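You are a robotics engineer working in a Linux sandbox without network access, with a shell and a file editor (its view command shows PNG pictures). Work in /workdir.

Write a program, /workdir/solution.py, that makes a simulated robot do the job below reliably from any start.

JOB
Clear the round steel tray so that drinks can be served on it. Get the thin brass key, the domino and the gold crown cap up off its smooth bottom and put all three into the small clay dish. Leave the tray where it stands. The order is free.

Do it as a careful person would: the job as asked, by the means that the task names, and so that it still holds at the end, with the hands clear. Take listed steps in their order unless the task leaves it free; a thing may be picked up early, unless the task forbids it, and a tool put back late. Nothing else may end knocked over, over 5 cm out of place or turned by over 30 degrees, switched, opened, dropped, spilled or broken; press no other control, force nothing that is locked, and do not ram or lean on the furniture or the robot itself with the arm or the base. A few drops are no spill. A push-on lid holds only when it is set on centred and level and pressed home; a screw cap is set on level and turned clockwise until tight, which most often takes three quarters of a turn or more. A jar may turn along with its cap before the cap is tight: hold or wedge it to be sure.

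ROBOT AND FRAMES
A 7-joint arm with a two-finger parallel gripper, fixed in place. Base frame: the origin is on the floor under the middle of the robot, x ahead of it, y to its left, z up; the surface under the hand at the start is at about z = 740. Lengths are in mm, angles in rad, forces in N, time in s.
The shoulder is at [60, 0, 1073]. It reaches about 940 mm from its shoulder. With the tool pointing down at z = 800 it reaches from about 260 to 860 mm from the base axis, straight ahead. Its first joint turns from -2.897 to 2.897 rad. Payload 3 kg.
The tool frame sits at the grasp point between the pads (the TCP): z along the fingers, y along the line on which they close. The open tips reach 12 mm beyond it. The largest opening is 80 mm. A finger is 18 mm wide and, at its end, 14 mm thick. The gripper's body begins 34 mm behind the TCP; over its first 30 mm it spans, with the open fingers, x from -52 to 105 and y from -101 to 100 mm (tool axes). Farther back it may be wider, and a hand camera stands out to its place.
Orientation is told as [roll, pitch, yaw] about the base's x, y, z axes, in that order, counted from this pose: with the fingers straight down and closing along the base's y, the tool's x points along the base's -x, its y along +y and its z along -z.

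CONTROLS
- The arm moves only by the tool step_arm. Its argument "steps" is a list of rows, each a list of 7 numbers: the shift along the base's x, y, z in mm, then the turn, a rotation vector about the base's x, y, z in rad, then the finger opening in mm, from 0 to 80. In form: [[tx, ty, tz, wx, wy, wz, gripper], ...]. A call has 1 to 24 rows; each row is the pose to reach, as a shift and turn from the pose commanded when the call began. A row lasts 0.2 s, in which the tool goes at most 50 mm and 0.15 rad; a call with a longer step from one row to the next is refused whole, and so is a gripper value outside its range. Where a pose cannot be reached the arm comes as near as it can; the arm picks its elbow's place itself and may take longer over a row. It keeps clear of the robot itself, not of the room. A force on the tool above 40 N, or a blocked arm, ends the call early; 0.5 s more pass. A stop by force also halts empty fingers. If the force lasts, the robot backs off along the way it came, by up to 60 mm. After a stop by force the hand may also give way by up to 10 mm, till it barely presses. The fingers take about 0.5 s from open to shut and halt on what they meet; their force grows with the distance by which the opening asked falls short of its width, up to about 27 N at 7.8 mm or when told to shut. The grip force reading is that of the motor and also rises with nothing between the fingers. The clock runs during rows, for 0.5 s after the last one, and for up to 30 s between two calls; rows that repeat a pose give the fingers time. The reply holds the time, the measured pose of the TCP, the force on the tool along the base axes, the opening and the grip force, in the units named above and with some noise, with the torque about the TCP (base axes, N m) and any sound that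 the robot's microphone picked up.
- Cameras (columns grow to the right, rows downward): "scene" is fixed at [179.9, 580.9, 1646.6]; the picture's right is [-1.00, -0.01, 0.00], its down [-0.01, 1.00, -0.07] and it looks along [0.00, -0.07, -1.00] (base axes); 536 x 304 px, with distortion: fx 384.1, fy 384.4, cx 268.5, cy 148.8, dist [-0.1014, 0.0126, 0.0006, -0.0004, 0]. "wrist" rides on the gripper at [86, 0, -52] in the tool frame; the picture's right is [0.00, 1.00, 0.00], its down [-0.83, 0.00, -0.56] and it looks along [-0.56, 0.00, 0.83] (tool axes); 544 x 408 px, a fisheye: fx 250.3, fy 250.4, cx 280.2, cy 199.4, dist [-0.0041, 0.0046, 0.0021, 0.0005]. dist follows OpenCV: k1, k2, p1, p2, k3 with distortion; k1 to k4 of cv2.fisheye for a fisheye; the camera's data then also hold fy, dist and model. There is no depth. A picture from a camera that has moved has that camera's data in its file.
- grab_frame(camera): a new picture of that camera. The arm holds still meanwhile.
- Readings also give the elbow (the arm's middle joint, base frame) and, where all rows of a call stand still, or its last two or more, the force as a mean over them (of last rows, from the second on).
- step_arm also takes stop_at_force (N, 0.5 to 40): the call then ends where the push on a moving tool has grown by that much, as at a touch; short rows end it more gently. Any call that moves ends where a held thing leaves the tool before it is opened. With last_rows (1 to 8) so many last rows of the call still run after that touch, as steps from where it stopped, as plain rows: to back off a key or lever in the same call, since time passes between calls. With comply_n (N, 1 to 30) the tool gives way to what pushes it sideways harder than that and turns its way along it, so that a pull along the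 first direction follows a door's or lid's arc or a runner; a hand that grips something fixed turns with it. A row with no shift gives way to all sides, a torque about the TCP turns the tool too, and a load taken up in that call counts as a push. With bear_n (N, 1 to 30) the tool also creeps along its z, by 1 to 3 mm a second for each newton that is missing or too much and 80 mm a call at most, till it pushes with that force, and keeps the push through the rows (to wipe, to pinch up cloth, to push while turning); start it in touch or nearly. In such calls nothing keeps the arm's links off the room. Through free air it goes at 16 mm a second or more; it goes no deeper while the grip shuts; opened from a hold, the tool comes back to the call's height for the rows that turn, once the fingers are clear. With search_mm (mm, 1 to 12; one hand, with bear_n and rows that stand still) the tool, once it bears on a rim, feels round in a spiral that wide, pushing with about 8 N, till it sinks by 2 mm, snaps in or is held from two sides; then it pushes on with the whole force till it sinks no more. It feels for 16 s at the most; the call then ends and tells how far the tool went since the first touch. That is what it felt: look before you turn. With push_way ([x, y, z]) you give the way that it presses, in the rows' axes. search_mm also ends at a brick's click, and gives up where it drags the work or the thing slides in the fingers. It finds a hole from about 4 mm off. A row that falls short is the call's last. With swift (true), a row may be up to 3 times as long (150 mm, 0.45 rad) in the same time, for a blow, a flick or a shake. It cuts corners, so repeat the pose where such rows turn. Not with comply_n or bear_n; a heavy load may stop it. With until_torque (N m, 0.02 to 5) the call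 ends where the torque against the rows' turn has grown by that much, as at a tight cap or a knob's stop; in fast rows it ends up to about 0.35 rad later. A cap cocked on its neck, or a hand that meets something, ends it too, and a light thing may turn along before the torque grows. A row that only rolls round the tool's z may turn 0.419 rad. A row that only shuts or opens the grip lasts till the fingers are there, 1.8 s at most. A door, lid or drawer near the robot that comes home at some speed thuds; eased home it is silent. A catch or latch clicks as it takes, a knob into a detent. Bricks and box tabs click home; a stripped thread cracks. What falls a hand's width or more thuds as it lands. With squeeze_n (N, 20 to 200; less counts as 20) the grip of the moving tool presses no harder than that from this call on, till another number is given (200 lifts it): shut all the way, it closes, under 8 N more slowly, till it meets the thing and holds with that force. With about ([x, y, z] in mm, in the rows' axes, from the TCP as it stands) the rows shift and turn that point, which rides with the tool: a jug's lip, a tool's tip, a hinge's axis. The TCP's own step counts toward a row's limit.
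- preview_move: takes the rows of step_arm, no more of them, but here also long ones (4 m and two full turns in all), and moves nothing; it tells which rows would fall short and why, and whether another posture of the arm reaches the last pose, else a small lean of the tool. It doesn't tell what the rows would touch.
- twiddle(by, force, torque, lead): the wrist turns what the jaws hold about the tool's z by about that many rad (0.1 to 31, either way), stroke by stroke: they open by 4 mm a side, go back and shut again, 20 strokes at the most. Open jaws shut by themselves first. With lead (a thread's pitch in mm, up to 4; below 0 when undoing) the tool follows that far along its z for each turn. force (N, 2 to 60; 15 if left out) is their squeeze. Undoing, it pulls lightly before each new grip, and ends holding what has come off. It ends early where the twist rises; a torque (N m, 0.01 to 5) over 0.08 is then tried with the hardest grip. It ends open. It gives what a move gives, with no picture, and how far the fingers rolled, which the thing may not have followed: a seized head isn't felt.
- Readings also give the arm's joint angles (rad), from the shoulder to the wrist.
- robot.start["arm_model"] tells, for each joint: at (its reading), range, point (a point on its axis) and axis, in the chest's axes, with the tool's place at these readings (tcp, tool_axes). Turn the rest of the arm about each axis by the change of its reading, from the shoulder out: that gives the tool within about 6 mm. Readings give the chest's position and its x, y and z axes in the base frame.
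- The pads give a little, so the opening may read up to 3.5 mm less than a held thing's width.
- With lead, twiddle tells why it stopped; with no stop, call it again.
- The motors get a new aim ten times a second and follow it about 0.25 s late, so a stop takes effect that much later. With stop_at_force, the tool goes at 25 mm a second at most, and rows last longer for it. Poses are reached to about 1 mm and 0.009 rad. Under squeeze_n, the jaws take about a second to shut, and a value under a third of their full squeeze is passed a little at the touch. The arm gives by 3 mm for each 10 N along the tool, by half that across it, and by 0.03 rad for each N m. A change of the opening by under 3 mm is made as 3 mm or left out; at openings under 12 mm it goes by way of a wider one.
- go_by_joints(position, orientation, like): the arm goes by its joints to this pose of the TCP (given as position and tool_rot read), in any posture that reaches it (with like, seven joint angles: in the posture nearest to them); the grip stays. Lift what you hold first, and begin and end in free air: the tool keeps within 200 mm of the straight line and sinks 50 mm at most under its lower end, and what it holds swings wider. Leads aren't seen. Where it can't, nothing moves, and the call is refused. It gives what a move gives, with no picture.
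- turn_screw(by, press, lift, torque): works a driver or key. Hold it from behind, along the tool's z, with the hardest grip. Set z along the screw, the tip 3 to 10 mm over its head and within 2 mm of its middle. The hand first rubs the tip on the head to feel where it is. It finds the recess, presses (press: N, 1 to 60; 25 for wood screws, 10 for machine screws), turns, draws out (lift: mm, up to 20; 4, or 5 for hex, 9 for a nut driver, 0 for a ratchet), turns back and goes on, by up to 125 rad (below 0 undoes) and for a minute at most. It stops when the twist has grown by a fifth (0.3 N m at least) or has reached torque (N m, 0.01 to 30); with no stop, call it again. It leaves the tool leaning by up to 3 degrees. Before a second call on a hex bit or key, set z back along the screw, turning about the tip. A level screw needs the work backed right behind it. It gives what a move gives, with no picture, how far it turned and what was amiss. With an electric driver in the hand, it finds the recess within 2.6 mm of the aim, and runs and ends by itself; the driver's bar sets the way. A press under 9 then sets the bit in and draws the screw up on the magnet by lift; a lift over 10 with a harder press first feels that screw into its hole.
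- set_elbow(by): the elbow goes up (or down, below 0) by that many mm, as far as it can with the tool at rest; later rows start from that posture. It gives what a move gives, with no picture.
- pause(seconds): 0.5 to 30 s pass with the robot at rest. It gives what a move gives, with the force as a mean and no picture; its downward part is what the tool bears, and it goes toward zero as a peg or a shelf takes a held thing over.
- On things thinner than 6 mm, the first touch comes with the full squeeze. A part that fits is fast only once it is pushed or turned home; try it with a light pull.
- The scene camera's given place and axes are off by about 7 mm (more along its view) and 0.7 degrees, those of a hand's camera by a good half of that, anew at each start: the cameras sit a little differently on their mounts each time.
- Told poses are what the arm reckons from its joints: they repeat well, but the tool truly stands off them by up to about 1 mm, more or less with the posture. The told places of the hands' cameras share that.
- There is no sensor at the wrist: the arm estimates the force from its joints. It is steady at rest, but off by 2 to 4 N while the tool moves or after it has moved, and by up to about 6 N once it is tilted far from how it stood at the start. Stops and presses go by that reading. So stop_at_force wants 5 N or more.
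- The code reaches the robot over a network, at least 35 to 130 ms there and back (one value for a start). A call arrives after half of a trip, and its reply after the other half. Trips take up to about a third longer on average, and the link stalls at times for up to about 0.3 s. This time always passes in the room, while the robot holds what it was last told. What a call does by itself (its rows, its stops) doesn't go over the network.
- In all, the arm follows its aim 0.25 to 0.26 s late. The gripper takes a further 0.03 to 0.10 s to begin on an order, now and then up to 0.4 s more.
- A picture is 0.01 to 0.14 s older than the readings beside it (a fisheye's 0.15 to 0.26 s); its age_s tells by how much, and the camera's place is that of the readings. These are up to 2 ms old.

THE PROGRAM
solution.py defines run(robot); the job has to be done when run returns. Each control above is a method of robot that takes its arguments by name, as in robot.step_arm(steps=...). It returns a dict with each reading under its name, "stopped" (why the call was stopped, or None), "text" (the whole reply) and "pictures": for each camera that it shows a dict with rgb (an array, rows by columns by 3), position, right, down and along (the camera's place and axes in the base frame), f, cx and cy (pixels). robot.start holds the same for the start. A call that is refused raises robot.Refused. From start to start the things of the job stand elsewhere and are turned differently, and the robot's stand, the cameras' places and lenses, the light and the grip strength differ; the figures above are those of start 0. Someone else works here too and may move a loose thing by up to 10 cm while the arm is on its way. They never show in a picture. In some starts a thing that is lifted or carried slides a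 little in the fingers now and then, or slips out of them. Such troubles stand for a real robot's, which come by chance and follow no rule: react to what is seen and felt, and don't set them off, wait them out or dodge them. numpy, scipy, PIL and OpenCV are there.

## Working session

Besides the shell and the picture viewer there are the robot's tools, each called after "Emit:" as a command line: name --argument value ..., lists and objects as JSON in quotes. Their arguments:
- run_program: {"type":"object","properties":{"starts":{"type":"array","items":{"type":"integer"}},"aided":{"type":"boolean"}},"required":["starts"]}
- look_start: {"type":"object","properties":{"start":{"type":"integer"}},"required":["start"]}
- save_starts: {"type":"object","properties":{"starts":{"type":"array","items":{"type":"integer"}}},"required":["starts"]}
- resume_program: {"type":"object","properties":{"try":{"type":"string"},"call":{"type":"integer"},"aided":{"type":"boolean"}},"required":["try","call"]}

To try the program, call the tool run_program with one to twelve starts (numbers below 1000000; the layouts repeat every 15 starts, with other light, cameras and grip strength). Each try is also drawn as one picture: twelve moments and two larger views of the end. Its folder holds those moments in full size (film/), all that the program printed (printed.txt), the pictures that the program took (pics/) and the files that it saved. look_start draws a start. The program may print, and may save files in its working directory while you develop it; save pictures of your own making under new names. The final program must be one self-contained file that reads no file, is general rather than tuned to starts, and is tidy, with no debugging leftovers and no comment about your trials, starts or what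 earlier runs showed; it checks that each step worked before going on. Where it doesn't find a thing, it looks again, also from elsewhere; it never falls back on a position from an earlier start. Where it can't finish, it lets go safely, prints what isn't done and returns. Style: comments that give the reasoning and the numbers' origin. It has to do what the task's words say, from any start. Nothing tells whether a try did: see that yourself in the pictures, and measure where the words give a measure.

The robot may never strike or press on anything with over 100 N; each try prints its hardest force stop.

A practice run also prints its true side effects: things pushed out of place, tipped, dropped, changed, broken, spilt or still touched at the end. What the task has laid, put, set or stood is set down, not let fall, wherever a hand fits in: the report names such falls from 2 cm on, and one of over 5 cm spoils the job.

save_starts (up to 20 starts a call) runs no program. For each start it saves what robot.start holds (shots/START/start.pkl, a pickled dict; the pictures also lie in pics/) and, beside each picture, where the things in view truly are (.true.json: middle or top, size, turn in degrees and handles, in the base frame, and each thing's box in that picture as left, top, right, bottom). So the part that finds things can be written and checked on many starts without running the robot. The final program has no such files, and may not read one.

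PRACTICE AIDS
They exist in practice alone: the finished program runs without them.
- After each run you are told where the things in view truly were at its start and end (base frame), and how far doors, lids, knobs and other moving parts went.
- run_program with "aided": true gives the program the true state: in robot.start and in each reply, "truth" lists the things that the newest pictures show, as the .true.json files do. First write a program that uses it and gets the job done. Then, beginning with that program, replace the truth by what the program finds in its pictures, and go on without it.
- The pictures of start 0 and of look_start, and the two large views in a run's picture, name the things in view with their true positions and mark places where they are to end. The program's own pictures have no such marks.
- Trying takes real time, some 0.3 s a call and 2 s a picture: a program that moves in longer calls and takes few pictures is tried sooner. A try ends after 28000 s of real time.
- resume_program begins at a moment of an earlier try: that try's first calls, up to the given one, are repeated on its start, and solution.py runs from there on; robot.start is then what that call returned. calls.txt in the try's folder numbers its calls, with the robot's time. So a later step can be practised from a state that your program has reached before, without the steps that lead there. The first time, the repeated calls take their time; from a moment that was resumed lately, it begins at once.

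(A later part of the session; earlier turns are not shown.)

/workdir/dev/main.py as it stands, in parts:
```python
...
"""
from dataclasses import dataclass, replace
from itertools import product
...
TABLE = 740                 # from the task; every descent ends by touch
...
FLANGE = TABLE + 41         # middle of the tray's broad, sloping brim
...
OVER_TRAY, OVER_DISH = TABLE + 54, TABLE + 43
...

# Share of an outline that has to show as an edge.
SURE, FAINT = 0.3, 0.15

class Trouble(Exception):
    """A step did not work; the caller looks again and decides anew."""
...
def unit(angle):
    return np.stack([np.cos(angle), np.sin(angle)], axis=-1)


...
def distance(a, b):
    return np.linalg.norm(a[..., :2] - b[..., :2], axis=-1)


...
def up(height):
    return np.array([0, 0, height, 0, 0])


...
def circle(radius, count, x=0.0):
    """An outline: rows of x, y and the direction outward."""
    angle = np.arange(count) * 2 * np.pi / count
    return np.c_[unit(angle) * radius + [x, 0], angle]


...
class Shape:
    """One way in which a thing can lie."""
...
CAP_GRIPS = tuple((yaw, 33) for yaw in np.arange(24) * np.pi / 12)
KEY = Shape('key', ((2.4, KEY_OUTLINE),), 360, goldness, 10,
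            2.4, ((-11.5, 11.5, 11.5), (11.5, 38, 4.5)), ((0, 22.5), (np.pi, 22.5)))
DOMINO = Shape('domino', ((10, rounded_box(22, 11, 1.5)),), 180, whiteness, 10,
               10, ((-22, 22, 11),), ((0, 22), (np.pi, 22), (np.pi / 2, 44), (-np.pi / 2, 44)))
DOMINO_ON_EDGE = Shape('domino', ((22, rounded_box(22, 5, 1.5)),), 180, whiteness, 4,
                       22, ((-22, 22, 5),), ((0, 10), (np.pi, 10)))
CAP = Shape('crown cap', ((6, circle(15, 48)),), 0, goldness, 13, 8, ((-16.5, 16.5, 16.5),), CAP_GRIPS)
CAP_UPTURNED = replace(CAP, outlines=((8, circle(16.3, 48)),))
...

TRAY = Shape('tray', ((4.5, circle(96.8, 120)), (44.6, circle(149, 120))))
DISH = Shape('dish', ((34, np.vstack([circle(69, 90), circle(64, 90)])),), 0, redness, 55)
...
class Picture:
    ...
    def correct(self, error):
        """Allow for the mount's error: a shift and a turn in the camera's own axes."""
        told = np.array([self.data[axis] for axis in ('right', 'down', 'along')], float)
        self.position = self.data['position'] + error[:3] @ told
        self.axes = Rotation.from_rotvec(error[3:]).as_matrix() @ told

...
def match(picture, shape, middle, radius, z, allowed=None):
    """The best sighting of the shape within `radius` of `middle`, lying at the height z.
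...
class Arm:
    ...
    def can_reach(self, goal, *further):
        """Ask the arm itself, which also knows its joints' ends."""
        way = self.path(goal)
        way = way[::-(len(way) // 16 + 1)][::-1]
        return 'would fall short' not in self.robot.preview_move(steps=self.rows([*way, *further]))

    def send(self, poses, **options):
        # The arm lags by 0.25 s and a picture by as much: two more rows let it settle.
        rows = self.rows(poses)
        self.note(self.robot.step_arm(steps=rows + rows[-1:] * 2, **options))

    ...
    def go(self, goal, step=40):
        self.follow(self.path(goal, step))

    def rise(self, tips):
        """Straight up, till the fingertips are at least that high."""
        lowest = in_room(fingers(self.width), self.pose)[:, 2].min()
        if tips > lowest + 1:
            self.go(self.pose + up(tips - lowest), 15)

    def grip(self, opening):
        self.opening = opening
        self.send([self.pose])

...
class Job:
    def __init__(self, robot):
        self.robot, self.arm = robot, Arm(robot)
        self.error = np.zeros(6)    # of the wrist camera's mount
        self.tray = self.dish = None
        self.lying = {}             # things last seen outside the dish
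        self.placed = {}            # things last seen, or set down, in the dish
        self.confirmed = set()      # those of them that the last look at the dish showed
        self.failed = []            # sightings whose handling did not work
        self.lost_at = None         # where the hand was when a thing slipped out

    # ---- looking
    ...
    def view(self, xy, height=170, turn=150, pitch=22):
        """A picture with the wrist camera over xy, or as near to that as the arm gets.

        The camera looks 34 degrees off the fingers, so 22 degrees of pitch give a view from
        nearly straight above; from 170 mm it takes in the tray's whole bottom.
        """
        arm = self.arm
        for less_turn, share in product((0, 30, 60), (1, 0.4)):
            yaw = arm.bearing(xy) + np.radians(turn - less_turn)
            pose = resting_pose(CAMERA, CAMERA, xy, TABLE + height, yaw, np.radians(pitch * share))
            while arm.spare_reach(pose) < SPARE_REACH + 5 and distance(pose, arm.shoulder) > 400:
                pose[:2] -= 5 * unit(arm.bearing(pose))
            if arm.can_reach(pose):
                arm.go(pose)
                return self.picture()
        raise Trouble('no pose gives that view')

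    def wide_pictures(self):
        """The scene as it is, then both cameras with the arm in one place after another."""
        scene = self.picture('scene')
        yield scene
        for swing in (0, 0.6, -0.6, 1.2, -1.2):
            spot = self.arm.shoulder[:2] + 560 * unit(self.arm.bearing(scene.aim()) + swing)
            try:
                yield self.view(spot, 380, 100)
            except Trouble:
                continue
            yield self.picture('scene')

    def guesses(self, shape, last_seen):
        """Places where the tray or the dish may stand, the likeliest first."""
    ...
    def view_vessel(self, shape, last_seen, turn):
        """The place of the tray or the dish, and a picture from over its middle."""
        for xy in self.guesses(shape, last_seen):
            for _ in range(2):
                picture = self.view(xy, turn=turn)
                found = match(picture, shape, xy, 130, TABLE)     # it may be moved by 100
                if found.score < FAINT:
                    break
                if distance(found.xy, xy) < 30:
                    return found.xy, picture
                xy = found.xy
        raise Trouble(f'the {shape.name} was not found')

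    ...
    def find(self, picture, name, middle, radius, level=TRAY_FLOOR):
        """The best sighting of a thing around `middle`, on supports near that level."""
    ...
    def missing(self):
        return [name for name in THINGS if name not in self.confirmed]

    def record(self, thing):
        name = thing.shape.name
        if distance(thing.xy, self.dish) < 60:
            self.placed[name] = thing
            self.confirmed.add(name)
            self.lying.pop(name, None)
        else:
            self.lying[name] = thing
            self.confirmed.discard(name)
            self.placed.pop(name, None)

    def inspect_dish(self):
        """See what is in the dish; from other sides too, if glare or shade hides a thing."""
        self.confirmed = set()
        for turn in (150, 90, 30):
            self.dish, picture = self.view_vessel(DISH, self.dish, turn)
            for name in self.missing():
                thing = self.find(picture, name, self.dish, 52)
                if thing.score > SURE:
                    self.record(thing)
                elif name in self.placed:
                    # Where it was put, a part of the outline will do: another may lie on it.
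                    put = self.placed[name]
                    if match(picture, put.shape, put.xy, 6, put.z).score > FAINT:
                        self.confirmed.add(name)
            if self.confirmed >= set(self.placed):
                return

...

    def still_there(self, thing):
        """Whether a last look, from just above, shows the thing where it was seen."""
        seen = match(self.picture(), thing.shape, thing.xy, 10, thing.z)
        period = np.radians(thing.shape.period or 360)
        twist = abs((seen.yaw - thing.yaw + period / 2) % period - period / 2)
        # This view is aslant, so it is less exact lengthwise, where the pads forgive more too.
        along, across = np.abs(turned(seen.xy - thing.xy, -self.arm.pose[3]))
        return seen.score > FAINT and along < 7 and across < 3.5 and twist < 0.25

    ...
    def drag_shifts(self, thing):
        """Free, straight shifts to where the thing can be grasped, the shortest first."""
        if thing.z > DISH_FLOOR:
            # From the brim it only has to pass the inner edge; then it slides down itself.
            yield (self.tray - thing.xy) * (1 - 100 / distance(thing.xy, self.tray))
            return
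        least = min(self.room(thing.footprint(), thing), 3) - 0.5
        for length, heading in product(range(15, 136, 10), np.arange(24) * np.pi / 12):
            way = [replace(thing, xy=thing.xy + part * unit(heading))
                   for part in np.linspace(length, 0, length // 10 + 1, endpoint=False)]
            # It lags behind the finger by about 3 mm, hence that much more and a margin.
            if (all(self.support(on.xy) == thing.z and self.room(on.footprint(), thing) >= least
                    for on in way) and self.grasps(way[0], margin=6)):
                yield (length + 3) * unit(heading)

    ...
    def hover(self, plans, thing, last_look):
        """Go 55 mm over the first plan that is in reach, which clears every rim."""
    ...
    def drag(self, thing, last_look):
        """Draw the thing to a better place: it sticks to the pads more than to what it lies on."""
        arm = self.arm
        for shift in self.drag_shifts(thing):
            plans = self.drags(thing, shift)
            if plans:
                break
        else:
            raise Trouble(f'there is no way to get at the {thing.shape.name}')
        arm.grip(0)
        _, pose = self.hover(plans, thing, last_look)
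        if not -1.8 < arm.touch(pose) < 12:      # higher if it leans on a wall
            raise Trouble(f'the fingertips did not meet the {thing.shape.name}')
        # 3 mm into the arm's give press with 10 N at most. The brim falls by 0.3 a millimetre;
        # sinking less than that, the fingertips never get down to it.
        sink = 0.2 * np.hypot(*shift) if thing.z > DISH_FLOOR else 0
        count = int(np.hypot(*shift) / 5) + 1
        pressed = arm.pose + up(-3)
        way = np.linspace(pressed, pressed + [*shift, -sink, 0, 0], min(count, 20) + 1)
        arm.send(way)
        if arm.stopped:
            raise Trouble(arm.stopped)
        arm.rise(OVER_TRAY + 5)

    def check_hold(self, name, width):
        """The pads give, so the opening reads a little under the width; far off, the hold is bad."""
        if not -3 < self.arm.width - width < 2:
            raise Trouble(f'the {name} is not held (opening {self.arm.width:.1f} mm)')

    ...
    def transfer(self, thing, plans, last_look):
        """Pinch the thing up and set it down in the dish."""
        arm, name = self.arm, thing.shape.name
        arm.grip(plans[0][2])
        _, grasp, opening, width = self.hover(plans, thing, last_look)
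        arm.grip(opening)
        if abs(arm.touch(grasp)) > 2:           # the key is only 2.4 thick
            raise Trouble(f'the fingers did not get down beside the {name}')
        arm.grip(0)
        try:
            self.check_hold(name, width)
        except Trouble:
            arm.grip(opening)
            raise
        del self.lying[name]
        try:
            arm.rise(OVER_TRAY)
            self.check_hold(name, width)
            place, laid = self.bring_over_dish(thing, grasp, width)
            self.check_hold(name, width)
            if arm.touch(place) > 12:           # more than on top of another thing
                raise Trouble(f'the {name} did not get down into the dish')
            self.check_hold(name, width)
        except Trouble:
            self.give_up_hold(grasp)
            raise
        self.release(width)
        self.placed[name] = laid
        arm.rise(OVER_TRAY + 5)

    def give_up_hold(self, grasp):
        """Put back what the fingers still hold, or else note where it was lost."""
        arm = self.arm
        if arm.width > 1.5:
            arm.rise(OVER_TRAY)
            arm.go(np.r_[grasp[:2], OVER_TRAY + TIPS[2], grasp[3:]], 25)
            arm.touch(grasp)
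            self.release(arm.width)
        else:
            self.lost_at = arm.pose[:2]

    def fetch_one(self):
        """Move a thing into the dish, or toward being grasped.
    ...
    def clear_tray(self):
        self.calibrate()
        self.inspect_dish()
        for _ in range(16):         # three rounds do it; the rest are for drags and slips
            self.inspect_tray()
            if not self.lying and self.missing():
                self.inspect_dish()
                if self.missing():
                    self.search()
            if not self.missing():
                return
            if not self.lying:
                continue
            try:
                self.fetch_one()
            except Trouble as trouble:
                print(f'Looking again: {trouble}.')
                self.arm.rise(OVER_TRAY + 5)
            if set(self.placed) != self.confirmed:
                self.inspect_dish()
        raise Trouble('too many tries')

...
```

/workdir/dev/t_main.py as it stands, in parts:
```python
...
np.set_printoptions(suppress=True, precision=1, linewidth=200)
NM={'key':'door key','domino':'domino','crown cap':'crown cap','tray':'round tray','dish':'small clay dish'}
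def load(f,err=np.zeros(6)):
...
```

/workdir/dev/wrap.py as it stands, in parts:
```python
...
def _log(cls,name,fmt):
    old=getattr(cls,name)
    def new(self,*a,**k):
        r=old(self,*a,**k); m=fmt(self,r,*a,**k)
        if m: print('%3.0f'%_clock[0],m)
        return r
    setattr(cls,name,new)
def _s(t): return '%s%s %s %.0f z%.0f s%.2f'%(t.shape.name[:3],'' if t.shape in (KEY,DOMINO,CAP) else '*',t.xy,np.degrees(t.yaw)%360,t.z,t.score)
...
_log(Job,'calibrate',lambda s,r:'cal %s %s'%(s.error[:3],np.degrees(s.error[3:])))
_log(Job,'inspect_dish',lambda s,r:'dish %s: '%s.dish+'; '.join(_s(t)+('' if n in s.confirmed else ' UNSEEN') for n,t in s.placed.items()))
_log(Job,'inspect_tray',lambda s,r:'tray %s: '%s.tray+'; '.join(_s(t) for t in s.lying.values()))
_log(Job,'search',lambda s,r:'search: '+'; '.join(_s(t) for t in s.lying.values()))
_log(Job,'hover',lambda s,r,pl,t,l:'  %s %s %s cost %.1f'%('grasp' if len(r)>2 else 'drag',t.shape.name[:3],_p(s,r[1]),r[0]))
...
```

View /workdir/m.png

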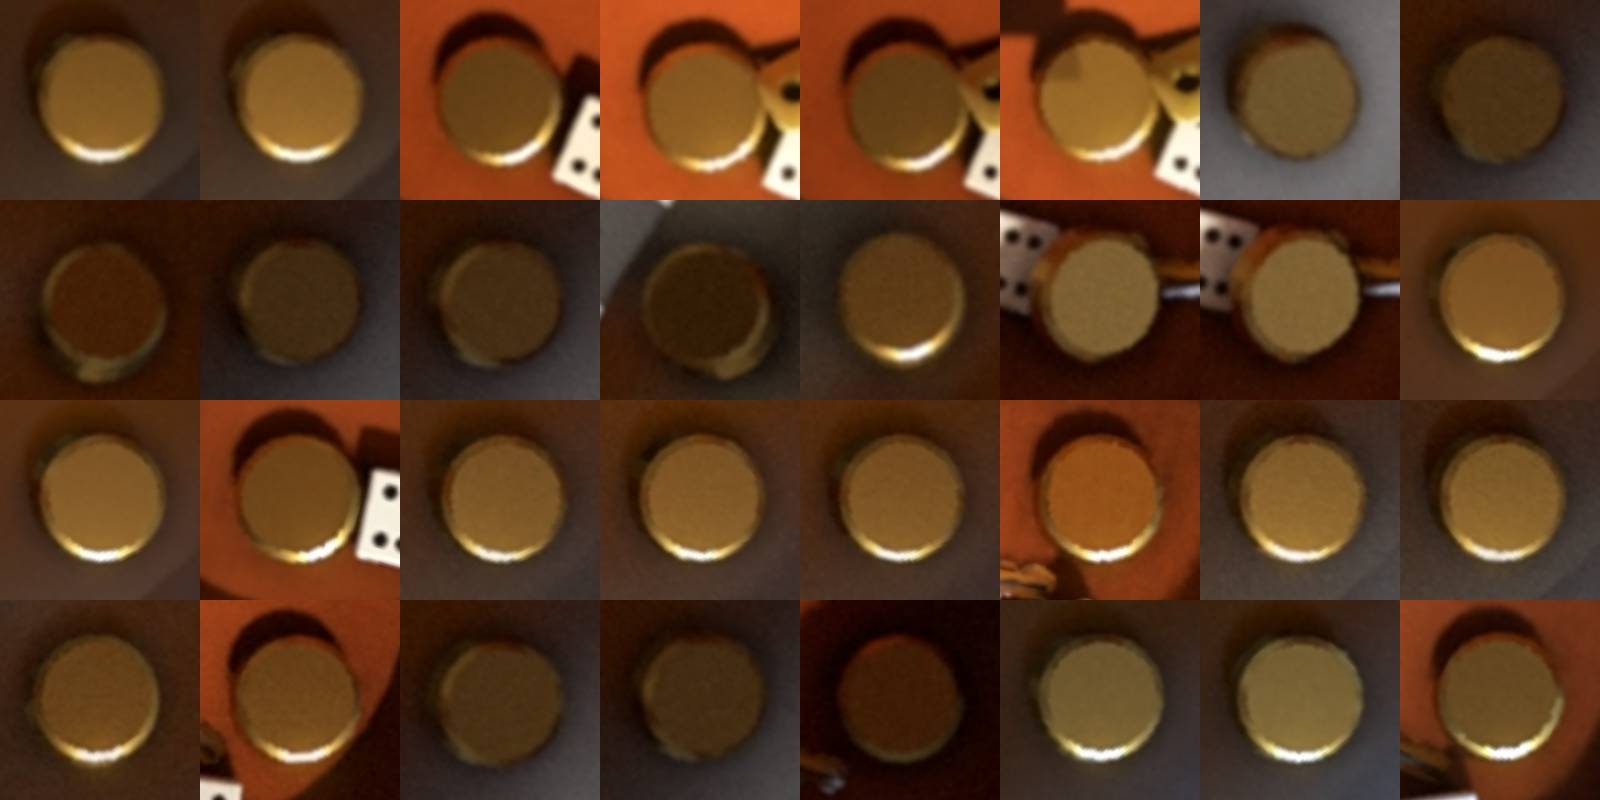

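```bash
cd /workdir; python3 - <<'EOF'
s=open('dev/main.py').read()
def rep(a,b):
    global s
    assert s.count(a)==1,(s.count(a),a); s=s.replace(a,b)
def between(a,b,new):
    global s
    i=s.index(a); j=s.index(b,i); s=s[:i]+new+s[j:]
rep("SURE, FAINT = 0.3, 0.15","SURE, FAINT = 0.25, 0.15")
rep("# Share of an outline that has to show as an edge.","# Scores of an outline: about 0.5 in plain view, 0.1 for what chance edges make of it.")
between("CAP = Shape(","TRAY = Shape(",'''# By the light, the cap shows its skirt or only its crown; upturned, it shows its rim.
CAP = Shape('crown cap', ((5, circle(15.6, 48)),), 0, goldness, 13, 8, ((-16.5, 16.5, 16.5),), CAP_GRIPS)
CAPS = (CAP, *(replace(CAP, outlines=((8, circle(radius, 48)),)) for radius in (14.4, 16.3)))
THINGS = {'key': (KEY,), 'domino': (DOMINO, DOMINO_ON_EDGE), 'crown cap': CAPS}

''')
rep("        self.lost_at = None         # where the hand was when a thing slipped out\n","        self.clues = {}             # where each thing was last seen, or slipped out\n        self.lost = set()           # things that a whole search did not find\n")
rep('''        arm = self.arm
        for less_turn, share''','''        arm = self.arm
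        arm.opening = 80            # the fingers hide the least when wide open
        for less_turn, share''')
rep('''            if arm.can_reach(pose):
                arm.go(pose)
                return self.picture()
''','''            if arm.can_reach(pose):
                with suppress(Trouble):
                    arm.go(pose)
                    return self.picture()
''')
rep("from dataclasses import","from contextlib import suppress\nfrom dataclasses import")
rep('''            try:
                yield self.view(spot, 380, 100)
            except Trouble:
                continue
            yield self.picture('scene')
''','''            with suppress(Trouble):
                yield self.view(spot, 380, 100)
                yield self.picture('scene')
''')
rep("                if distance(found.xy, xy) < 30:\n","                if found.score > SURE and distance(found.xy, xy) < 30:\n")
rep('''        name = thing.shape.name
        if distance(thing.xy, self.dish) < 60:''','''        name = thing.shape.name
        self.clues[name] = thing.xy
        if distance(thing.xy, self.dish) < 60:''')
between("    def inspect_dish(self):","    def still_there",'''    def inspect_dish(self, sought=()):
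        """See what is in the dish; from other sides too, if glare or shade hides a thing."""
        self.confirmed = set()
        for turn in (150, 90, 30):
            self.dish, picture = self.view_vessel(DISH, self.dish, turn)
            for name in self.missing():
                thing = self.find(picture, name, self.dish, 52)
                if thing.score > SURE:
                    self.record(thing)
                elif name in self.placed:
                    # Where it was put, a part of the outline will do: another may lie on it.
                    put = self.placed[name]
                    if match(picture, put.shape, put.xy, 6, put.z).score > FAINT:
                        self.confirmed.add(name)
            if self.confirmed >= {*self.placed, *sought}:
                return

    def inspect_tray(self):
        self.lying = {}
        self.tray, picture = self.view_vessel(TRAY, self.tray, 150)
        for name in self.missing():
            thing = self.find(picture, name, self.tray, 100)
            if thing.score > SURE:
                self.record(thing)

    def search(self, name):
        """Look for a thing that is not on the tray's bottom: where it last was, in the dish,
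        then over the tray and the table around. Tells whether it was found."""
        if name in self.clues and self.search_at(name, self.clues[name], 200, 150):
            return True
        self.inspect_dish([name])
        if name in self.confirmed:
            return True
        between = (self.tray + self.dish) / 2
        ring = between + 280 * unit(self.arm.bearing(between) + np.arange(6) * np.pi / 3)
        # Nearer than 350 to the shoulder, the hand would be over the robot's own stand.
        spots = [self.tray, between, self.dish, *ring[distance(ring, self.arm.shoulder) > 350]]
        return any(self.search_at(name, spot, 250, 100) for spot in spots)

    def search_at(self, name, spot, height, turn):
        """A glimpse counts only if a close view shows the thing at the same place."""
        with suppress(Trouble):
            picture = self.view(spot, height, turn)
            glimpses = [self.find(picture, name, spot, 0.8 * height, level) for level in (TABLE, FLANGE)]
            for glimpse in sorted(glimpses, key=lambda glimpse: -glimpse.score):
                if glimpse.score > FAINT and distance(glimpse.xy, self.arm.shoulder) > 300:
                    thing = self.find(self.view(glimpse.xy, turn=130), name, glimpse.xy, 10, glimpse.z)
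                    if thing.score > SURE:
                        self.record(thing)
                        return True
        return False

''')
rep('''        for length, heading in product(range(15, 136, 10), np.arange(24) * np.pi / 12):
''','''        # The table's edge is on the robot's side, so on the table the far side is preferred.
        outward = 40 if thing.z == TABLE else 0
        bearing = self.arm.bearing(thing.xy)
        for length, heading in sorted(product(range(15, 136, 10), np.arange(24) * np.pi / 12),
                                      key=lambda shift: shift[0] - outward * np.cos(shift[1] - bearing)):
''')
rep("        arm.grip(0)\n        _, pose = self.hover(plans, thing, last_look)\n","        _, pose = self.hover(plans, thing, last_look)\n        arm.grip(0)\n")
between("        count = int(np.hypot(*shift) / 5) + 1","    def check_hold",'''        start, end = arm.pose + up(-3), arm.pose + [*shift, -3 - sink, 0, 0]
        way = np.linspace(start, end, min(int(np.hypot(*shift) / 5), 18) + 2)
        arm.send([*way, end, end + up(10)])
        if arm.stopped:
            raise Trouble(arm.stopped)
        self.clues[thing.shape.name] = thing.xy + shift
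        arm.rise(OVER_TRAY + 5)

''')
rep("        arm.grip(plans[0][2])\n","")
rep("self.give_up_hold(grasp)","self.give_up_hold(name, grasp)")
rep("def give_up_hold(self, grasp):","def give_up_hold(self, name, grasp):")
rep('''        arm = self.arm
        if arm.width > 1.5:
            arm.rise''','''        arm = self.arm
        arm.grip(0)
        if arm.width > 1.5:
            arm.rise''')
rep("self.lost_at = arm.pose[:2]","self.clues[name] = arm.pose[:2]")
rep("        del self.lying[name]\n","")
rep("        self.placed[name] = laid\n","        self.placed[name], self.clues[name] = laid, laid.xy\n")
between("            self.inspect_tray()\n            if not self.lying and","            try:\n                self.fetch_one()",'''            self.inspect_tray()
            for name in THINGS:
                if name not in {*self.confirmed, *self.lying, *self.lost} and not self.search(name):
                    self.lost.add(name)
            if not self.lying:
                return
''')
open('dev/main.py','w').write(s)
w=open('dev/wrap.py').read()
w=w.replace("lambda s,r:'dish %s: '","lambda s,r,*a:'dish %s: '").replace("""_log(Job,'search',lambda s,r:'search: '+'; '.join(_s(t) for t in s.lying.values()))""","""_log(Job,'search_at',lambda s,r,n,spot,*a:'search %s at %s: %s'%(n[:3],spot,_s({**s.placed,**s.lying}[n]) if r else '-'))""")
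open('dev/wrap.py','w').write(w)
EOF
cat > dev/fake.py <<'EOF'

# ---- practice only: let each thing go once on its way, and misplace the believed dish once
_done=set(); _carry=Job.carry; _bring=Job.bring_over_dish; _cur=[None]; _truth={}
_n0=Arm.note
def _n(self,reply):
    for x in reply.get('truth',[]): _truth[x['name']]=x
    return _n0(self,reply)
Arm.note=_n
def _b(self,thing,grasp,width):
    _cur[0]=thing.shape.name
    return _bring(self,thing,grasp,width)
def _c(self,pose):
    name=_cur[0]
    if name in _done: return _carry(self,pose)
    _done.add(name); rng=np.random.default_rng(int(abs(self.robot.start['position'][0])*10)+len(name)+SEED)
    follow=self.arm.follow
    def cut(way):
        self.arm.follow=follow
        full=np.vstack([np.linspace(a,b,6)[1:] for a,b in zip([self.arm.pose,*way[:-1]],way)])
        dt,dd=distance(full,self.tray),distance(full,self.dish); kind=rng.choice(KINDS)
        k={'wall':np.abs(dt-rng.uniform(88,112)),'flange':np.abs(dt-rng.uniform(118,146)),'edge':np.abs(dt-rng.uniform(150,175)),'table':np.abs(dd-rng.uniform(85,120)),'rim':np.abs(dd-rng.uniform(55,80)),'dish':np.abs(dd-rng.uniform(35,50))}[kind].argmin()
        follow(np.array([*way[:k//5],full[k]])); self.arm.grip(60); self.arm.grip(0)
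        print('DROP',name,kind,'tray %.0f dish %.0f'%(dt[k],dd[k]))
        raise Trouble('dropped')
    self.arm.follow=cut
    return _carry(self,pose)
Job.carry=_c; Job.bring_over_dish=_b
_s0=Job.search
def _se(self,name):
    r=_s0(self,name); x=_truth.get({'key':'door key'}.get(name,name))
    print('   truth',x and (x['centre'],x['yaw'],x['tilt'])); return r
Job.search=_se
SEED=0; KINDS=['wall','flange','flange','edge','table','table','rim','dish']
EOF
cat dev/main.py dev/wrap.py dev/fake.py > solution.py; python3 -c "import solution"
```

```text
(no output)
```

Emit:
run_program --starts '[1,3,5,8]' --aided true

```text
start 1: the program ran to its end; ended at 273 s after 171 calls; force stops 0; side effects: none; picture: runs/013_start1/film.png
truly, at the start (base frame, mm): domino middle [43.0, 665.0, 749.0], turned 45.0 degrees; small clay dish middle [449.0, 396.0, 757.0], turned -158.0 degrees; crown cap middle [129.0, 652.0, 748.0], turned 45.0 degrees; door key middle [86.0, 581.0, 745.0], turned 45.0 degrees; round tray middle [79.0, 630.0, 763.0], turned 45.0 degrees
truly, at the end (base frame, mm): domino middle [461.0, 427.0, 751.0], turned -109.0 degrees; small clay dish middle [449.0, 396.0, 757.0], turned -158.0 degrees; crown cap middle [467.0, 376.0, 750.0], turned -13.0 degrees; door key middle [432.0, 393.0, 747.0], turned 8.0 degrees; round tray middle [78.0, 631.0, 763.0], turned 46.0 degrees
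 14 cal [2.4 2.  0.6] [ 0.5 -0.2 -0.2]
 19 dish [450.2 396.8]: 
 24 tray [ 78.8 630.6]: key [ 76.4 571. ] 44 z744 s0.56; dom [ 43.  666.3] 45 z744 s0.62; cro [128.8 653.1] 0 z744 s0.61
 30   drag key [ 76.4 571.  758.4] turn 145 pitch 0 cost 0.1
 37   touch 0.6 w 0.0
 43 tray [ 78.8 630.6]: key [ 87.1 584.9] 45 z744 s0.53; dom [ 42.8 666.3] 45 z744 s0.61; cro [128.6 652.8] 0 z744 s0.60
 49   grasp key [ 87.1 584.9 756. ] turn 138 pitch 0 cost -2.2
 55   touch 0.6 w 36.2
DROP key wall tray 95 dish 345
Looking again: dropped.
 68 tray [ 78.8 631.2]: key [137.4 576.4] 56 z744 s0.54; dom [ 42.8 666.6] 45 z744 s0.62; cro [128.8 653.5] 0 z744 s0.63
 76   drag key [133.8 579.8 758.4] turn 55 pitch 0 cost 7.1
 83   touch 0.5 w 0.0
 93 tray [ 78.8 631.2]: key [115.6 600.8] 57 z744 s0.53; dom [ 42.8 666.4] 45 z744 s0.61; cro [128.6 652.9] 0 z744 s0.56
 98   grasp key [115.6 600.8 756. ] turn 152 pitch 0 cost -2.4
105   touch 0.9 w 36.5
112   place [417.7 390.7 758. ] turn 143 pitch 0 rel [-32.4  -6. ]
117   touch 0.6 w 22.0
123 dish [450.2 396.5]: key [417.2 391.3] 9 z746 s0.60
128 tray [ 78.8 631.2]: dom [ 42.6 666.4] 45 z744 s0.61; cro [128.6 653.2] 0 z744 s0.62
133   grasp cro [128.6 653.2 756. ] turn 141 pitch 0 cost -0.2
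140   touch 0.7 w 46.7
DROP crown cap wall tray 95 dish 366
Looking again: dropped.
152 tray [ 78.2 631.2]: dom [ 42.6 666.4] 45 z744 s0.62; cro [147.6 634. ] 0 z744 s0.63
157   grasp cro [147.6 634.  756. ] turn 98 pitch 0 cost 12.5
164   touch 0.7 w 41.8
172   place [467.7 375.9 758. ] turn 88 pitch 0 rel [ 17.5 -20.5]
176   touch 0.7 w 32.2
184 dish [450.5 396.9]: key [417.5 391.5] 6 z746 s0.59; cro* [466.  377.4] 0 z746 s0.39
190 tray [ 77.6 632.3]: dom [ 41.8 667.3] 45 z744 s0.59
193   grasp dom [ 41.8 667.3 756. ] turn 133 pitch 0 cost -2.2
200   touch 0.9 w 35.7
DROP domino wall tray 110 dish 351
Looking again: dropped.
214 tray [ 78.2 632.3]: dom [140.7 639.4] 50 z744 s0.41
218   drag dom [140.7 639.4 766. ] turn 145 pitch 0 cost 0.1
224   touch 0.8 w 0.0
230 tray [ 78.2 632.3]: dom [128.9 653.2] 48 z744 s0.52
234   grasp dom [128.9 653.2 756. ] turn 144 pitch 0 cost -2.4
241   touch 0.7 w 35.7
250   place [460.5 425.2 758. ] turn 24 pitch 0 rel [10.  28.3]
255   touch 1.1 w 21.2
265 dish [450.2 396.9]: key [417.3 391.5] 10 z746 s0.59; cro* [465.9 377.6] 0 z746 s0.37; dom [460.5 427.5] 70 z746 s0.52
271 tray [ 78.2 632.3]: 
Done: the key, the domino and the crown cap lie in the dish.

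start 3: the program ran to its end; ended at 200 s after 130 calls; force stops 0; side effects: domino was let fall 3 cm into its place; picture: runs/013_start3/film.png
truly, at the start (base frame, mm): domino middle [124.0, 673.0, 749.0], turned 45.0 degrees; small clay dish middle [282.0, 375.0, 757.0], turned -99.0 degrees; crown cap middle [210.0, 660.0, 748.0], turned 45.0 degrees; door key middle [167.0, 589.0, 745.0], turned 45.0 degrees
truly, at the end (base frame, mm): domino middle [292.0, 417.0, 751.0], turned -15.0 degrees; small clay dish middle [282.0, 375.0, 757.0], turned -99.0 degrees; crown cap middle [303.0, 361.0, 750.0], turned -144.0 degrees; door key middle [265.0, 369.0, 747.0], turned 24.0 degrees; round tray middle [160.0, 639.0, 763.0], turned 45.0 degrees
 12 cal [-0.5  2.6 -0.7] [-0.3 -0.1  0.2]
 16 dish [281.9 377.1]: 
 21 tray [159.6 637.6]: key [157.2 578.7] 45 z744 s0.56; dom [124.1 673.7] 45 z744 s0.62; cro [209.8 660.4] 0 z744 s0.57
 27   grasp key [157.2 578.7 756. ] turn 145 pitch 0 cost 9.5
 34   touch 0.6 w 31.1
DROP key flange tray 123 dish 167
Looking again: dropped.
 46 tray [160.2 637.6]: key [160.4 570.3] 346 z744 s0.58; dom [124.1 673.3] 45 z744 s0.63; cro [209.3 659.9] 0 z744 s0.56
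 52   drag key [160.4 570.3 758.4] turn 145 pitch 0 cost 0.1
 59   touch 0.0 w 0.0
 66 tray [159.6 637.6]: key [173.7 595.4] 346 z744 s0.54; dom [123.6 673.8] 45 z744 s0.63; cro [209.  660.3] 0 z744 s0.56
 72   grasp key [173.7 595.4 756. ] turn 87 pitch 0 cost -0.9
 79   touch 0.3 w 35.9
 86   place [251.9 363.4 758. ] turn 142 pitch 0 rel [-30.  -13.7]
 90   touch 0.6 w 21.7
 97 dish [281.9 376.7]: key [252.3 363.4] 24 z746 s0.55
102 tray [160.2 638.6]: dom [124.  674.4] 45 z744 s0.61; cro [209.4 661.2] 0 z744 s0.54
106   grasp cro [209.4 661.2 756. ] turn 148 pitch 0 cost -0.3
113   touch 0.2 w 47.0
DROP crown cap flange tray 134 dish 180
Looking again: dropped.
126 tray [160.2 638.6]: dom [124.1 674.2] 45 z744 s0.63; cro [208.7 658.6] 0 z744 s0.52
130   grasp dom [124.1 674.2 756. ] turn 140 pitch 0 cost -2.3
137   touch 0.6 w 36.0
DROP domino dish tray 255 dish 45
Looking again: dropped.
153 tray [159.6 638.6]: cro [208.7 658.7] 0 z744 s0.51
163 search dom at [293.3 420. ]: dom [291.3 417.6] 165 z746 s0.55
   truth ([292.0, 417.0, 751.0], -15.0, 0)
167   grasp cro [208.7 658.7 756. ] turn 148 pitch 0 cost -0.3
173   touch 0.4 w 47.0
181   place [303.9 361.  758. ] turn 89 pitch 0 rel [ 22.  -15.7]
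186   touch 0.1 w 32.4
193 dish [281.9 376.7]: key [252.2 363.7] 27 z746 s0.55; dom [291.3 417.3] 166 z746 s0.55; cro [303.7 361.5] 0 z746 s0.40
198 tray [159.6 639.3]: 
Done: the key, the domino and the crown cap lie in the dish.

start 5: the program ran to its end; ended at 274 s after 179 calls; force stops 0; side effects: crown cap was let fall 4 cm into its place; picture: runs/013_start5/film.png
truly, at the start (base frame, mm): domino middle [112.0, 663.0, 749.0], turned 45.0 degrees; small clay dish middle [456.0, 437.0, 757.0], turned 25.0 degrees; crown cap middle [197.0, 650.0, 748.0], turned 45.0 degrees; door key middle [154.0, 579.0, 745.0], turned 45.0 degrees
truly, at the end (base frame, mm): domino middle [453.0, 409.0, 751.0], turned -92.0 degrees; small clay dish middle [457.0, 437.0, 757.0], turned 25.0 degrees; crown cap middle [422.0, 454.0, 750.0], turned -83.0 degrees; door key middle [472.0, 441.0, 747.0], turned -169.0 degrees; round tray middle [144.0, 632.0, 763.0], turned 44.0 degrees
4 s0.54; dom [111.4 663.7] 45 z744 s0.61; cro [197.2 650.1] 0 z744 s0.57
 26   grasp key [144.2 568.9 756. ] turn 145 pitch 0 cost 8.4
 33   touch 0.4 w 31.0
Looking again: the key is not held (opening 0.0 mm).
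 39 tray [145.1 629.9]: key [171.8 573.9] 38 z744 s0.59; dom [110.6 665. ] 45 z744 s0.61; cro [195.5 650.7] 0 z744 s0.56
 44   drag key [171.8 573.9 758.4] turn 145 pitch 0 cost 0.1
 51   touch 0.6 w 0.0
 56 tray [145.1 630.6]: key [176.7 591.3] 39 z744 s0.58; dom [110.3 665.4] 45 z744 s0.61; cro [195.3 651. ] 0 z744 s0.58
 62   grasp key [176.7 591.3 756. ] turn 140 pitch 0 cost -2.2
 68   touch 0.7 w 36.9
DROP key flange tray 143 dish 222
Looking again: dropped.
 80 tray [145.1 630.6]: dom [110.2 665.1] 45 z744 s0.60; cro [195.1 651. ] 0 z744 s0.58
 91 search key at [265.1 553.5]: key [290.1 525.1] 52 z740 s0.47
   truth ([300.0, 536.0, 741.0], 51.0, 0)
 95   drag key [290.1 525.1 754.4] turn 85 pitch 0 cost 1.1
102   touch 0.4 w 0.0
112 tray [145.1 629.9]: dom [110.6 665.1] 45 z744 s0.60; cro [196.1 650.7] 0 z744 s0.57
123 search key at [368.1 525.1]: key [367.7 526.8] 52 z740 s0.50
   truth ([377.0, 538.0, 741.0], 51.0, 0)
130   grasp key [367.7 526.8 752. ] turn -7 pitch 0 cost 3.0
136   touch 0.6 w 36.4
144   place [486.  444.4 758. ] turn 147 pitch 0 rel [32.2  7.4]
148   touch 0.6 w 21.8
155 dish [454.1 436.5]: key [485.2 444.6] 189 z746 s0.52
160 tray [145.1 630.6]: dom [110.6 665.1] 45 z744 s0.60; cro [195.5 651.2] 0 z744 s0.53
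164   grasp cro [195.5 651.2 756. ] turn 147 pitch 0 cost -0.3
170   touch 0.7 w 46.6
DROP crown cap dish tray 325 dish 40
Looking again: dropped.
189 tray [144.5 630.6]: dom [110.2 665.1] 45 z744 s0.61
197 search cro at [419.2 455.4]: cro [421.  455.9] 0 z746 s0.52
   truth ([422.0, 454.0, 750.0], -83.0, 0)
200   grasp dom [110.2 665.1 756. ] turn 139 pitch 0 cost -2.3
206   touch 0.7 w 35.9
DROP domino wall tray 109 dish 264
Looking again: dropped.
220 tray [143.9 631.6]: dom [206.9 616.6] 10 z744 s0.55
223   drag dom [206.9 616.6 766. ] turn 145 pitch 0 cost 0.1
230   touch 0.8 w 0.0
236 tray [143.9 631.6]: dom [206.5 634. ] 10 z744 s0.62
241   grasp dom [206.5 634.  756. ] turn 113 pitch 0 cost -1.6
247   touch 0.8 w 36.0
254   place [453.1 409.5 758. ] turn 42 pitch 0 rel [ -1. -27.]
258   touch 5.7 w 20.8
267 dish [454.1 436.5]: key [484.9 444.4] 190 z746 s0.52; cro [421.1 455.7] 0 z746 s0.54; dom [452.5 409.3] 88 z746 s0.57
272 tray [143.3 631.6]: 
Done: the key, the domino and the crown cap lie in the dish.

start 8: the program ran to its end; ended at 312 s after 204 calls; force stops 0; side effects: crown tipped; picture: runs/013_start8/film.png
truly, at the start (base frame, mm): domino middle [86.0, 782.0, 749.0], turned 45.0 degrees; small clay dish middle [510.0, 491.0, 757.0], turned -42.0 degrees; crown cap middle [172.0, 768.0, 748.0], turned 45.0 degrees; door key middle [129.0, 697.0, 745.0], turned 45.0 degrees
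truly, at the end (base frame, mm): domino middle [490.0, 512.0, 751.0], turned -47.0 degrees; small clay dish middle [510.0, 491.0, 757.0], turned -42.0 degrees; crown cap middle [536.0, 499.0, 750.0], turned 103.0 degrees; door key middle [490.0, 479.0, 747.0], turned 20.0 degrees; round tray middle [122.0, 747.0, 763.0], turned 45.0 degrees
 cro [171.2 768.7] 0 z744 s0.56
 64 search key at [424.5 535.2]: key [423.9 535.2] 20 z740 s0.47
   truth ([438.0, 541.0, 741.0], 19.0, 0)
Looking again: the key is not where it was seen.
 72 tray [121.8 746.5]: dom [ 86.  782.3] 45 z744 s0.61; cro [171.4 768.7] 0 z744 s0.52
 84 search key at [423.9 535.2]: key [423.9 535.3] 18 z740 s0.49
   truth ([438.0, 541.0, 741.0], 19.0, 0)
 87   grasp cro [171.4 768.7 756. ] turn 143 pitch 0 cost -0.2
 94   touch 0.3 w 46.8
DROP crown cap wall tray 97 dish 387
Looking again: dropped.
105 tray [121.8 745.9]: dom [ 86.  781.9] 45 z744 s0.62; cro* [172.8 753.9] 0 z744 s0.53
118 search key at [423.9 535.3]: key [424.2 535.5] 20 z740 s0.47
   truth ([438.0, 541.0, 741.0], 19.0, 0)
121   grasp cro [172.8 753.9 756. ] turn 129 pitch 0 cost 0.2
128   touch 0.3 w 46.8
135   place [533.9 498.7 758. ] turn 146 pitch 0 rel [26.3  6. ]
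140   touch 0.6 w 31.9
146 dish [507.9 492.7]: cro [533.7 497.1] 0 z746 s0.43
152 tray [121.2 746.5]: dom [ 85.8 782.5] 45 z744 s0.61
163 search key at [424.2 535.5]: key [424.1 535.9] 20 z740 s0.46
   truth ([438.0, 541.0, 741.0], 19.0, 0)
167   grasp dom [ 85.8 782.5 756. ] turn 137 pitch 0 cost -2.3
173   touch 0.6 w 35.6
DROP domino table tray 349 dish 120
Looking again: dropped.
190 tray [121.8 746.5]: 
201 search key at [424.1 535.9]: key [424.  535.2] 20 z740 s0.45
   truth ([438.0, 541.0, 741.0], 19.0, 0)
209 search dom at [430.1 584.5]: dom [430.6 584.2] 152 z740 s0.50
   truth ([431.0, 584.0, 745.0], -29.0, 0)
212   grasp dom [430.6 584.2 752. ] turn 94 pitch 0 cost 1.4
219   touch 0.4 w 31.1
224   place [489.5 512.6 758. ] turn 83 pitch 0 rel [-18.3  19.8]
229   touch 0.3 w 21.0
236 dish [507.6 492.7]: cro* [534.8 496.9] 0 z746 s0.44; dom [489.7 512.6] 134 z746 s0.63
242 tray [121.8 745.9]: 
252 search key at [424.  535.2]: key [423.8 535.4] 18 z740 s0.46
   truth ([438.0, 541.0, 741.0], 19.0, 0)
255   drag key [423.8 535.4 754.4] turn 115 pitch 0 cost 0.6
261   touch 0.2 w 0.0
269 tray [121.8 745.9]: 
279 search key at [409.8 559.6]: key [412.  559.8] 20 z740 s0.48
   truth ([426.0, 565.0, 741.0], 20.0, 0)
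281   grasp key [412.  559.8 752. ] turn 142 pitch 0 cost -2.3
288   touch 0.5 w 36.4
294   place [478.4 477.4 758. ] turn 159 pitch 0 rel [-29.2 -15.4]
297   touch 10.1 w 21.8
303 dish [507.3 492.7]: cro* [534.1 497.4] 0 z746 s0.44; dom [489.3 512.7] 134 z746 s0.62; key [475.9 474.1] 21 z746 s0.57
309 tray [121.8 746.5]: 
Done: the key, the domino and the crown cap lie in the dish.
```

```bash
cd /workdir; cp dev/main.py solution.py; python3 -c "import solution"; head -12 runs/013_start8/printed.txt | cut -c1-200; ls runs/013_start8/pics | grep wrist.png | tr '\n' ' '
```

```text
 12 cal [ 4.3 -2.6  0.2] [-0.1 -0.1 -0.3]
 18 dish [507.6 492.7]: 
 24 tray [121.4 745.9]: key [118.6 686.8] 44 z744 s0.54; dom [ 85.6 781.9] 45 z744 s0.61; cro [171.4 768.1] 0 z744 s0.52
 30   grasp key [118.6 686.8 756. ] turn 138 pitch 0 cost 10.9
 36   touch 0.6 w 31.1
DROP key table tray 369 dish 93
Looking again: dropped.
 52 tray [120.8 746.5]: dom [ 85.4 782.3] 45 z744 s0.63; cro [171.2 768.7] 0 z744 s0.56
 64 search key at [424.5 535.2]: key [423.9 535.2] 20 z740 s0.47
   truth ([438.0, 541.0, 741.0], 19.0, 0)
Looking again: the key is not where it was seen.
 72 tray [121.8 746.5]: dom [ 86.  782.3] 45 z744 s0.61; cro [171.4 768.7] 0 z744 s0.52
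000_wrist.png 006_wrist.png 009_wrist.png 013_wrist.png 017_wrist.png 021_wrist.png 025_wrist.png 029_wrist.png 046_wrist.png 050_wrist.png 054_wrist.png 057_wrist.png 062_wrist.png 066_wrist.png 070_wrist.png 073_wrist.png 090_wrist.png 094_wrist.png 098_wrist.png 101_wrist.png 111_wrist.png 121_wrist.png 124_wrist.png 128_wrist.png 132_wrist.png 135_wrist.png 151_wrist.png 155_wrist.png 158_wrist.png 161_wrist.png 165_wrist.png 168_wrist.png 177_wrist.png 186_wrist.png 189_wrist.png 193_wrist.png 196_wrist.png 207_wrist.png 210_wrist.png 214_wrist.png 217_wrist.png 226_wrist.png 234_wrist.png 238_wrist.png 
```

Emit:
run_program --starts '[100,101,102,103,104,105,106,107]'

```text
start 100: the program ran to its end; ended at 174 s after 108 calls; force stops 0; side effects: none; picture: runs/014_start100/film.png
truly, at the start (base frame, mm): domino middle [210.0, 832.0, 749.0], turned 45.0 degrees; small clay dish middle [480.0, 474.0, 757.0], turned 16.0 degrees; crown cap middle [295.0, 819.0, 748.0], turned 45.0 degrees; door key middle [253.0, 748.0, 745.0], turned 45.0 degrees
truly, at the end (base frame, mm): domino middle [497.0, 452.0, 751.0], turned -46.0 degrees; small clay dish middle [480.0, 474.0, 757.0], turned 16.0 degrees; crown cap middle [486.0, 499.0, 750.0], turned -1.0 degrees; door key middle [459.0, 469.0, 747.0], turned 10.0 degrees; round tray middle [245.0, 797.0, 763.0], turned 45.0 degrees
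Done: the key, the domino and the crown cap lie in the dish.

start 101: the program ran to its end; ended at 170 s after 104 calls; force stops 0; side effects: crown tipped; picture: runs/014_start101/film.png
truly, at the start (base frame, mm): domino middle [22.0, 573.0, 749.0], turned 45.0 degrees; small clay dish middle [406.0, 309.0, 757.0], turned 166.0 degrees; crown cap middle [108.0, 560.0, 748.0], turned 45.0 degrees; door key middle [65.0, 489.0, 745.0], turned 45.0 degrees; round tray middle [57.0, 538.0, 763.0], turned 45.0 degrees
truly, at the end (base frame, mm): domino middle [420.0, 338.0, 751.0], turned -113.0 degrees; small clay dish middle [406.0, 309.0, 757.0], turned 166.0 degrees; crown cap middle [424.0, 287.0, 750.0], turned -67.0 degrees; door key middle [389.0, 307.0, 747.0], turned 4.0 degrees; round tray middle [57.0, 539.0, 763.0], turned 46.0 degrees
Looking again: the crown cap is not held (opening 6.2 mm).
Done: the key, the domino and the crown cap lie in the dish.

start 102: the program ran to its end; ended at 208 s after 140 calls; force stops 2, the hardest at 40 N; side effects: none; picture: runs/014_start102/film.png
truly, at the start (base frame, mm): domino middle [121.0, 818.0, 749.0], turned 45.0 degrees; small clay dish middle [227.0, 513.0, 757.0], turned -147.0 degrees; crown cap middle [206.0, 805.0, 748.0], turned 45.0 degrees; door key middle [164.0, 733.0, 745.0], turned 45.0 degrees
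truly, at the end (base frame, mm): domino middle [256.0, 503.0, 751.0], turned -23.0 degrees; small clay dish middle [227.0, 513.0, 757.0], turned -147.0 degrees; crown cap middle [225.0, 541.0, 750.0], turned -83.0 degrees; door key middle [213.0, 503.0, 747.0], turned 33.0 degrees; round tray middle [156.0, 784.0, 763.0], turned 45.0 degrees
Looking again: stopped in row 1: the force on the tool passed its limit at 40 N (the readings are from after the stop); the commanded pose is now the measured one.
Done: the key, the domino and the crown cap lie in the dish.

start 103: the program ran to its end; ended at 213 s after 133 calls; force stops 0; side effects: none; picture: runs/014_start103/film.png
truly, at the start (base frame, mm): domino middle [310.0, 791.0, 749.0], turned 45.0 degrees; small clay dish middle [565.0, 596.0, 757.0], turned 28.0 degrees; crown cap middle [396.0, 778.0, 748.0], turned 45.0 degrees; door key middle [353.0, 707.0, 745.0], turned 45.0 degrees
truly, at the end (base frame, mm): domino middle [541.0, 618.0, 751.0], turned -45.0 degrees; small clay dish middle [565.0, 596.0, 757.0], turned 28.0 degrees; crown cap middle [550.0, 573.0, 750.0], turned -120.0 degrees; door key middle [584.0, 596.0, 747.0], turned 179.0 degrees; round tray middle [345.0, 757.0, 763.0], turned 45.0 degrees
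Looking again: the key is not held (opening 0.0 mm).
Done: the key, the domino and the crown cap lie in the dish.

start 104: the program ran to its end; ended at 201 s after 140 calls; force stops 0; side effects: crown tipped; cazuela was pushed out of place; picture: runs/014_start104/film.png
truly, at the start (base frame, mm): domino middle [75.0, 793.0, 749.0], turned 45.0 degrees; small clay dish middle [381.0, 602.0, 757.0], turned 170.0 degrees; crown cap middle [160.0, 780.0, 748.0], turned 45.0 degrees; door key middle [118.0, 709.0, 745.0], turned 45.0 degrees; round tray middle [110.0, 758.0, 763.0], turned 45.0 degrees
truly, at the end (base frame, mm): domino middle [86.0, 799.0, 749.0], turned 23.0 degrees; small clay dish middle [472.0, 325.0, 757.0], turned 127.0 degrees; crown cap middle [474.0, 296.0, 750.0], turned -172.0 degrees; door key middle [456.0, 333.0, 747.0], turned -12.0 degrees; round tray middle [114.0, 759.0, 763.0], turned 43.0 degrees
Looking again: stopped in row 10: the held thing left the tool; the commanded pose is now the measured one.
Looking again: stopped in row 6: the held thing left the tool; the commanded pose is now the measured one.
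Done: the key, the domino and the crown cap lie in the dish.

start 105: the program ran to its end; ended at 134 s after 92 calls; force stops 0; side effects: none; picture: runs/014_start105/film.png
truly, at the start (base frame, mm): domino middle [167.0, 701.0, 749.0], turned 45.0 degrees; small clay dish middle [318.0, 429.0, 757.0], turned -106.0 degrees; crown cap middle [252.0, 688.0, 748.0], turned 45.0 degrees; door key middle [210.0, 617.0, 745.0], turned 45.0 degrees
truly, at the end (base frame, mm): domino middle [323.0, 461.0, 751.0], turned -96.0 degrees; small clay dish middle [318.0, 429.0, 757.0], turned -106.0 degrees; crown cap middle [342.0, 415.0, 750.0], turned -36.0 degrees; door key middle [302.0, 424.0, 747.0], turned 26.0 degrees; round tray middle [201.0, 668.0, 763.0], turned 45.0 degrees
Looking again: the crown cap is not where it was seen.
Done: the key, the domino and the crown cap lie in the dish.

start 106: the program ran to its end; ended at 138 s after 87 calls; force stops 0; side effects: none; picture: runs/014_start106/film.png
truly, at the start (base frame, mm): domino middle [43.0, 665.0, 749.0], turned 45.0 degrees; small clay dish middle [449.0, 396.0, 757.0], turned -158.0 degrees; crown cap middle [129.0, 652.0, 748.0], turned 45.0 degrees; door key middle [86.0, 581.0, 745.0], turned 45.0 degrees
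truly, at the end (base frame, mm): domino middle [461.0, 424.0, 751.0], turned -110.0 degrees; small clay dish middle [449.0, 396.0, 757.0], turned -158.0 degrees; crown cap middle [468.0, 376.0, 750.0], turned -50.0 degrees; door key middle [432.0, 394.0, 747.0], turned 13.0 degrees; round tray middle [78.0, 630.0, 763.0], turned 45.0 degrees
Done: the key, the domino and the crown cap lie in the dish.

start 107: the program ran to its end; ended at 132 s after 86 calls; force stops 0; side effects: none; picture: runs/014_start107/film.png
truly, at the start (base frame, mm): domino middle [173.0, 766.0, 749.0], turned 45.0 degrees; small clay dish middle [429.0, 566.0, 757.0], turned -55.0 degrees; crown cap middle [258.0, 753.0, 748.0], turned 45.0 degrees; door key middle [215.0, 682.0, 745.0], turned 45.0 degrees; round tray middle [208.0, 731.0, 763.0], turned 45.0 degrees
truly, at the end (base frame, mm): domino middle [432.0, 599.0, 751.0], turned -98.0 degrees; small clay dish middle [429.0, 566.0, 757.0], turned -55.0 degrees; crown cap middle [448.0, 552.0, 750.0], turned -36.0 degrees; door key middle [410.0, 561.0, 747.0], turned 22.0 degrees; round tray middle [206.0, 734.0, 763.0], turned 45.0 degrees
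Done: the key, the domino and the crown cap lie in the dish.
```

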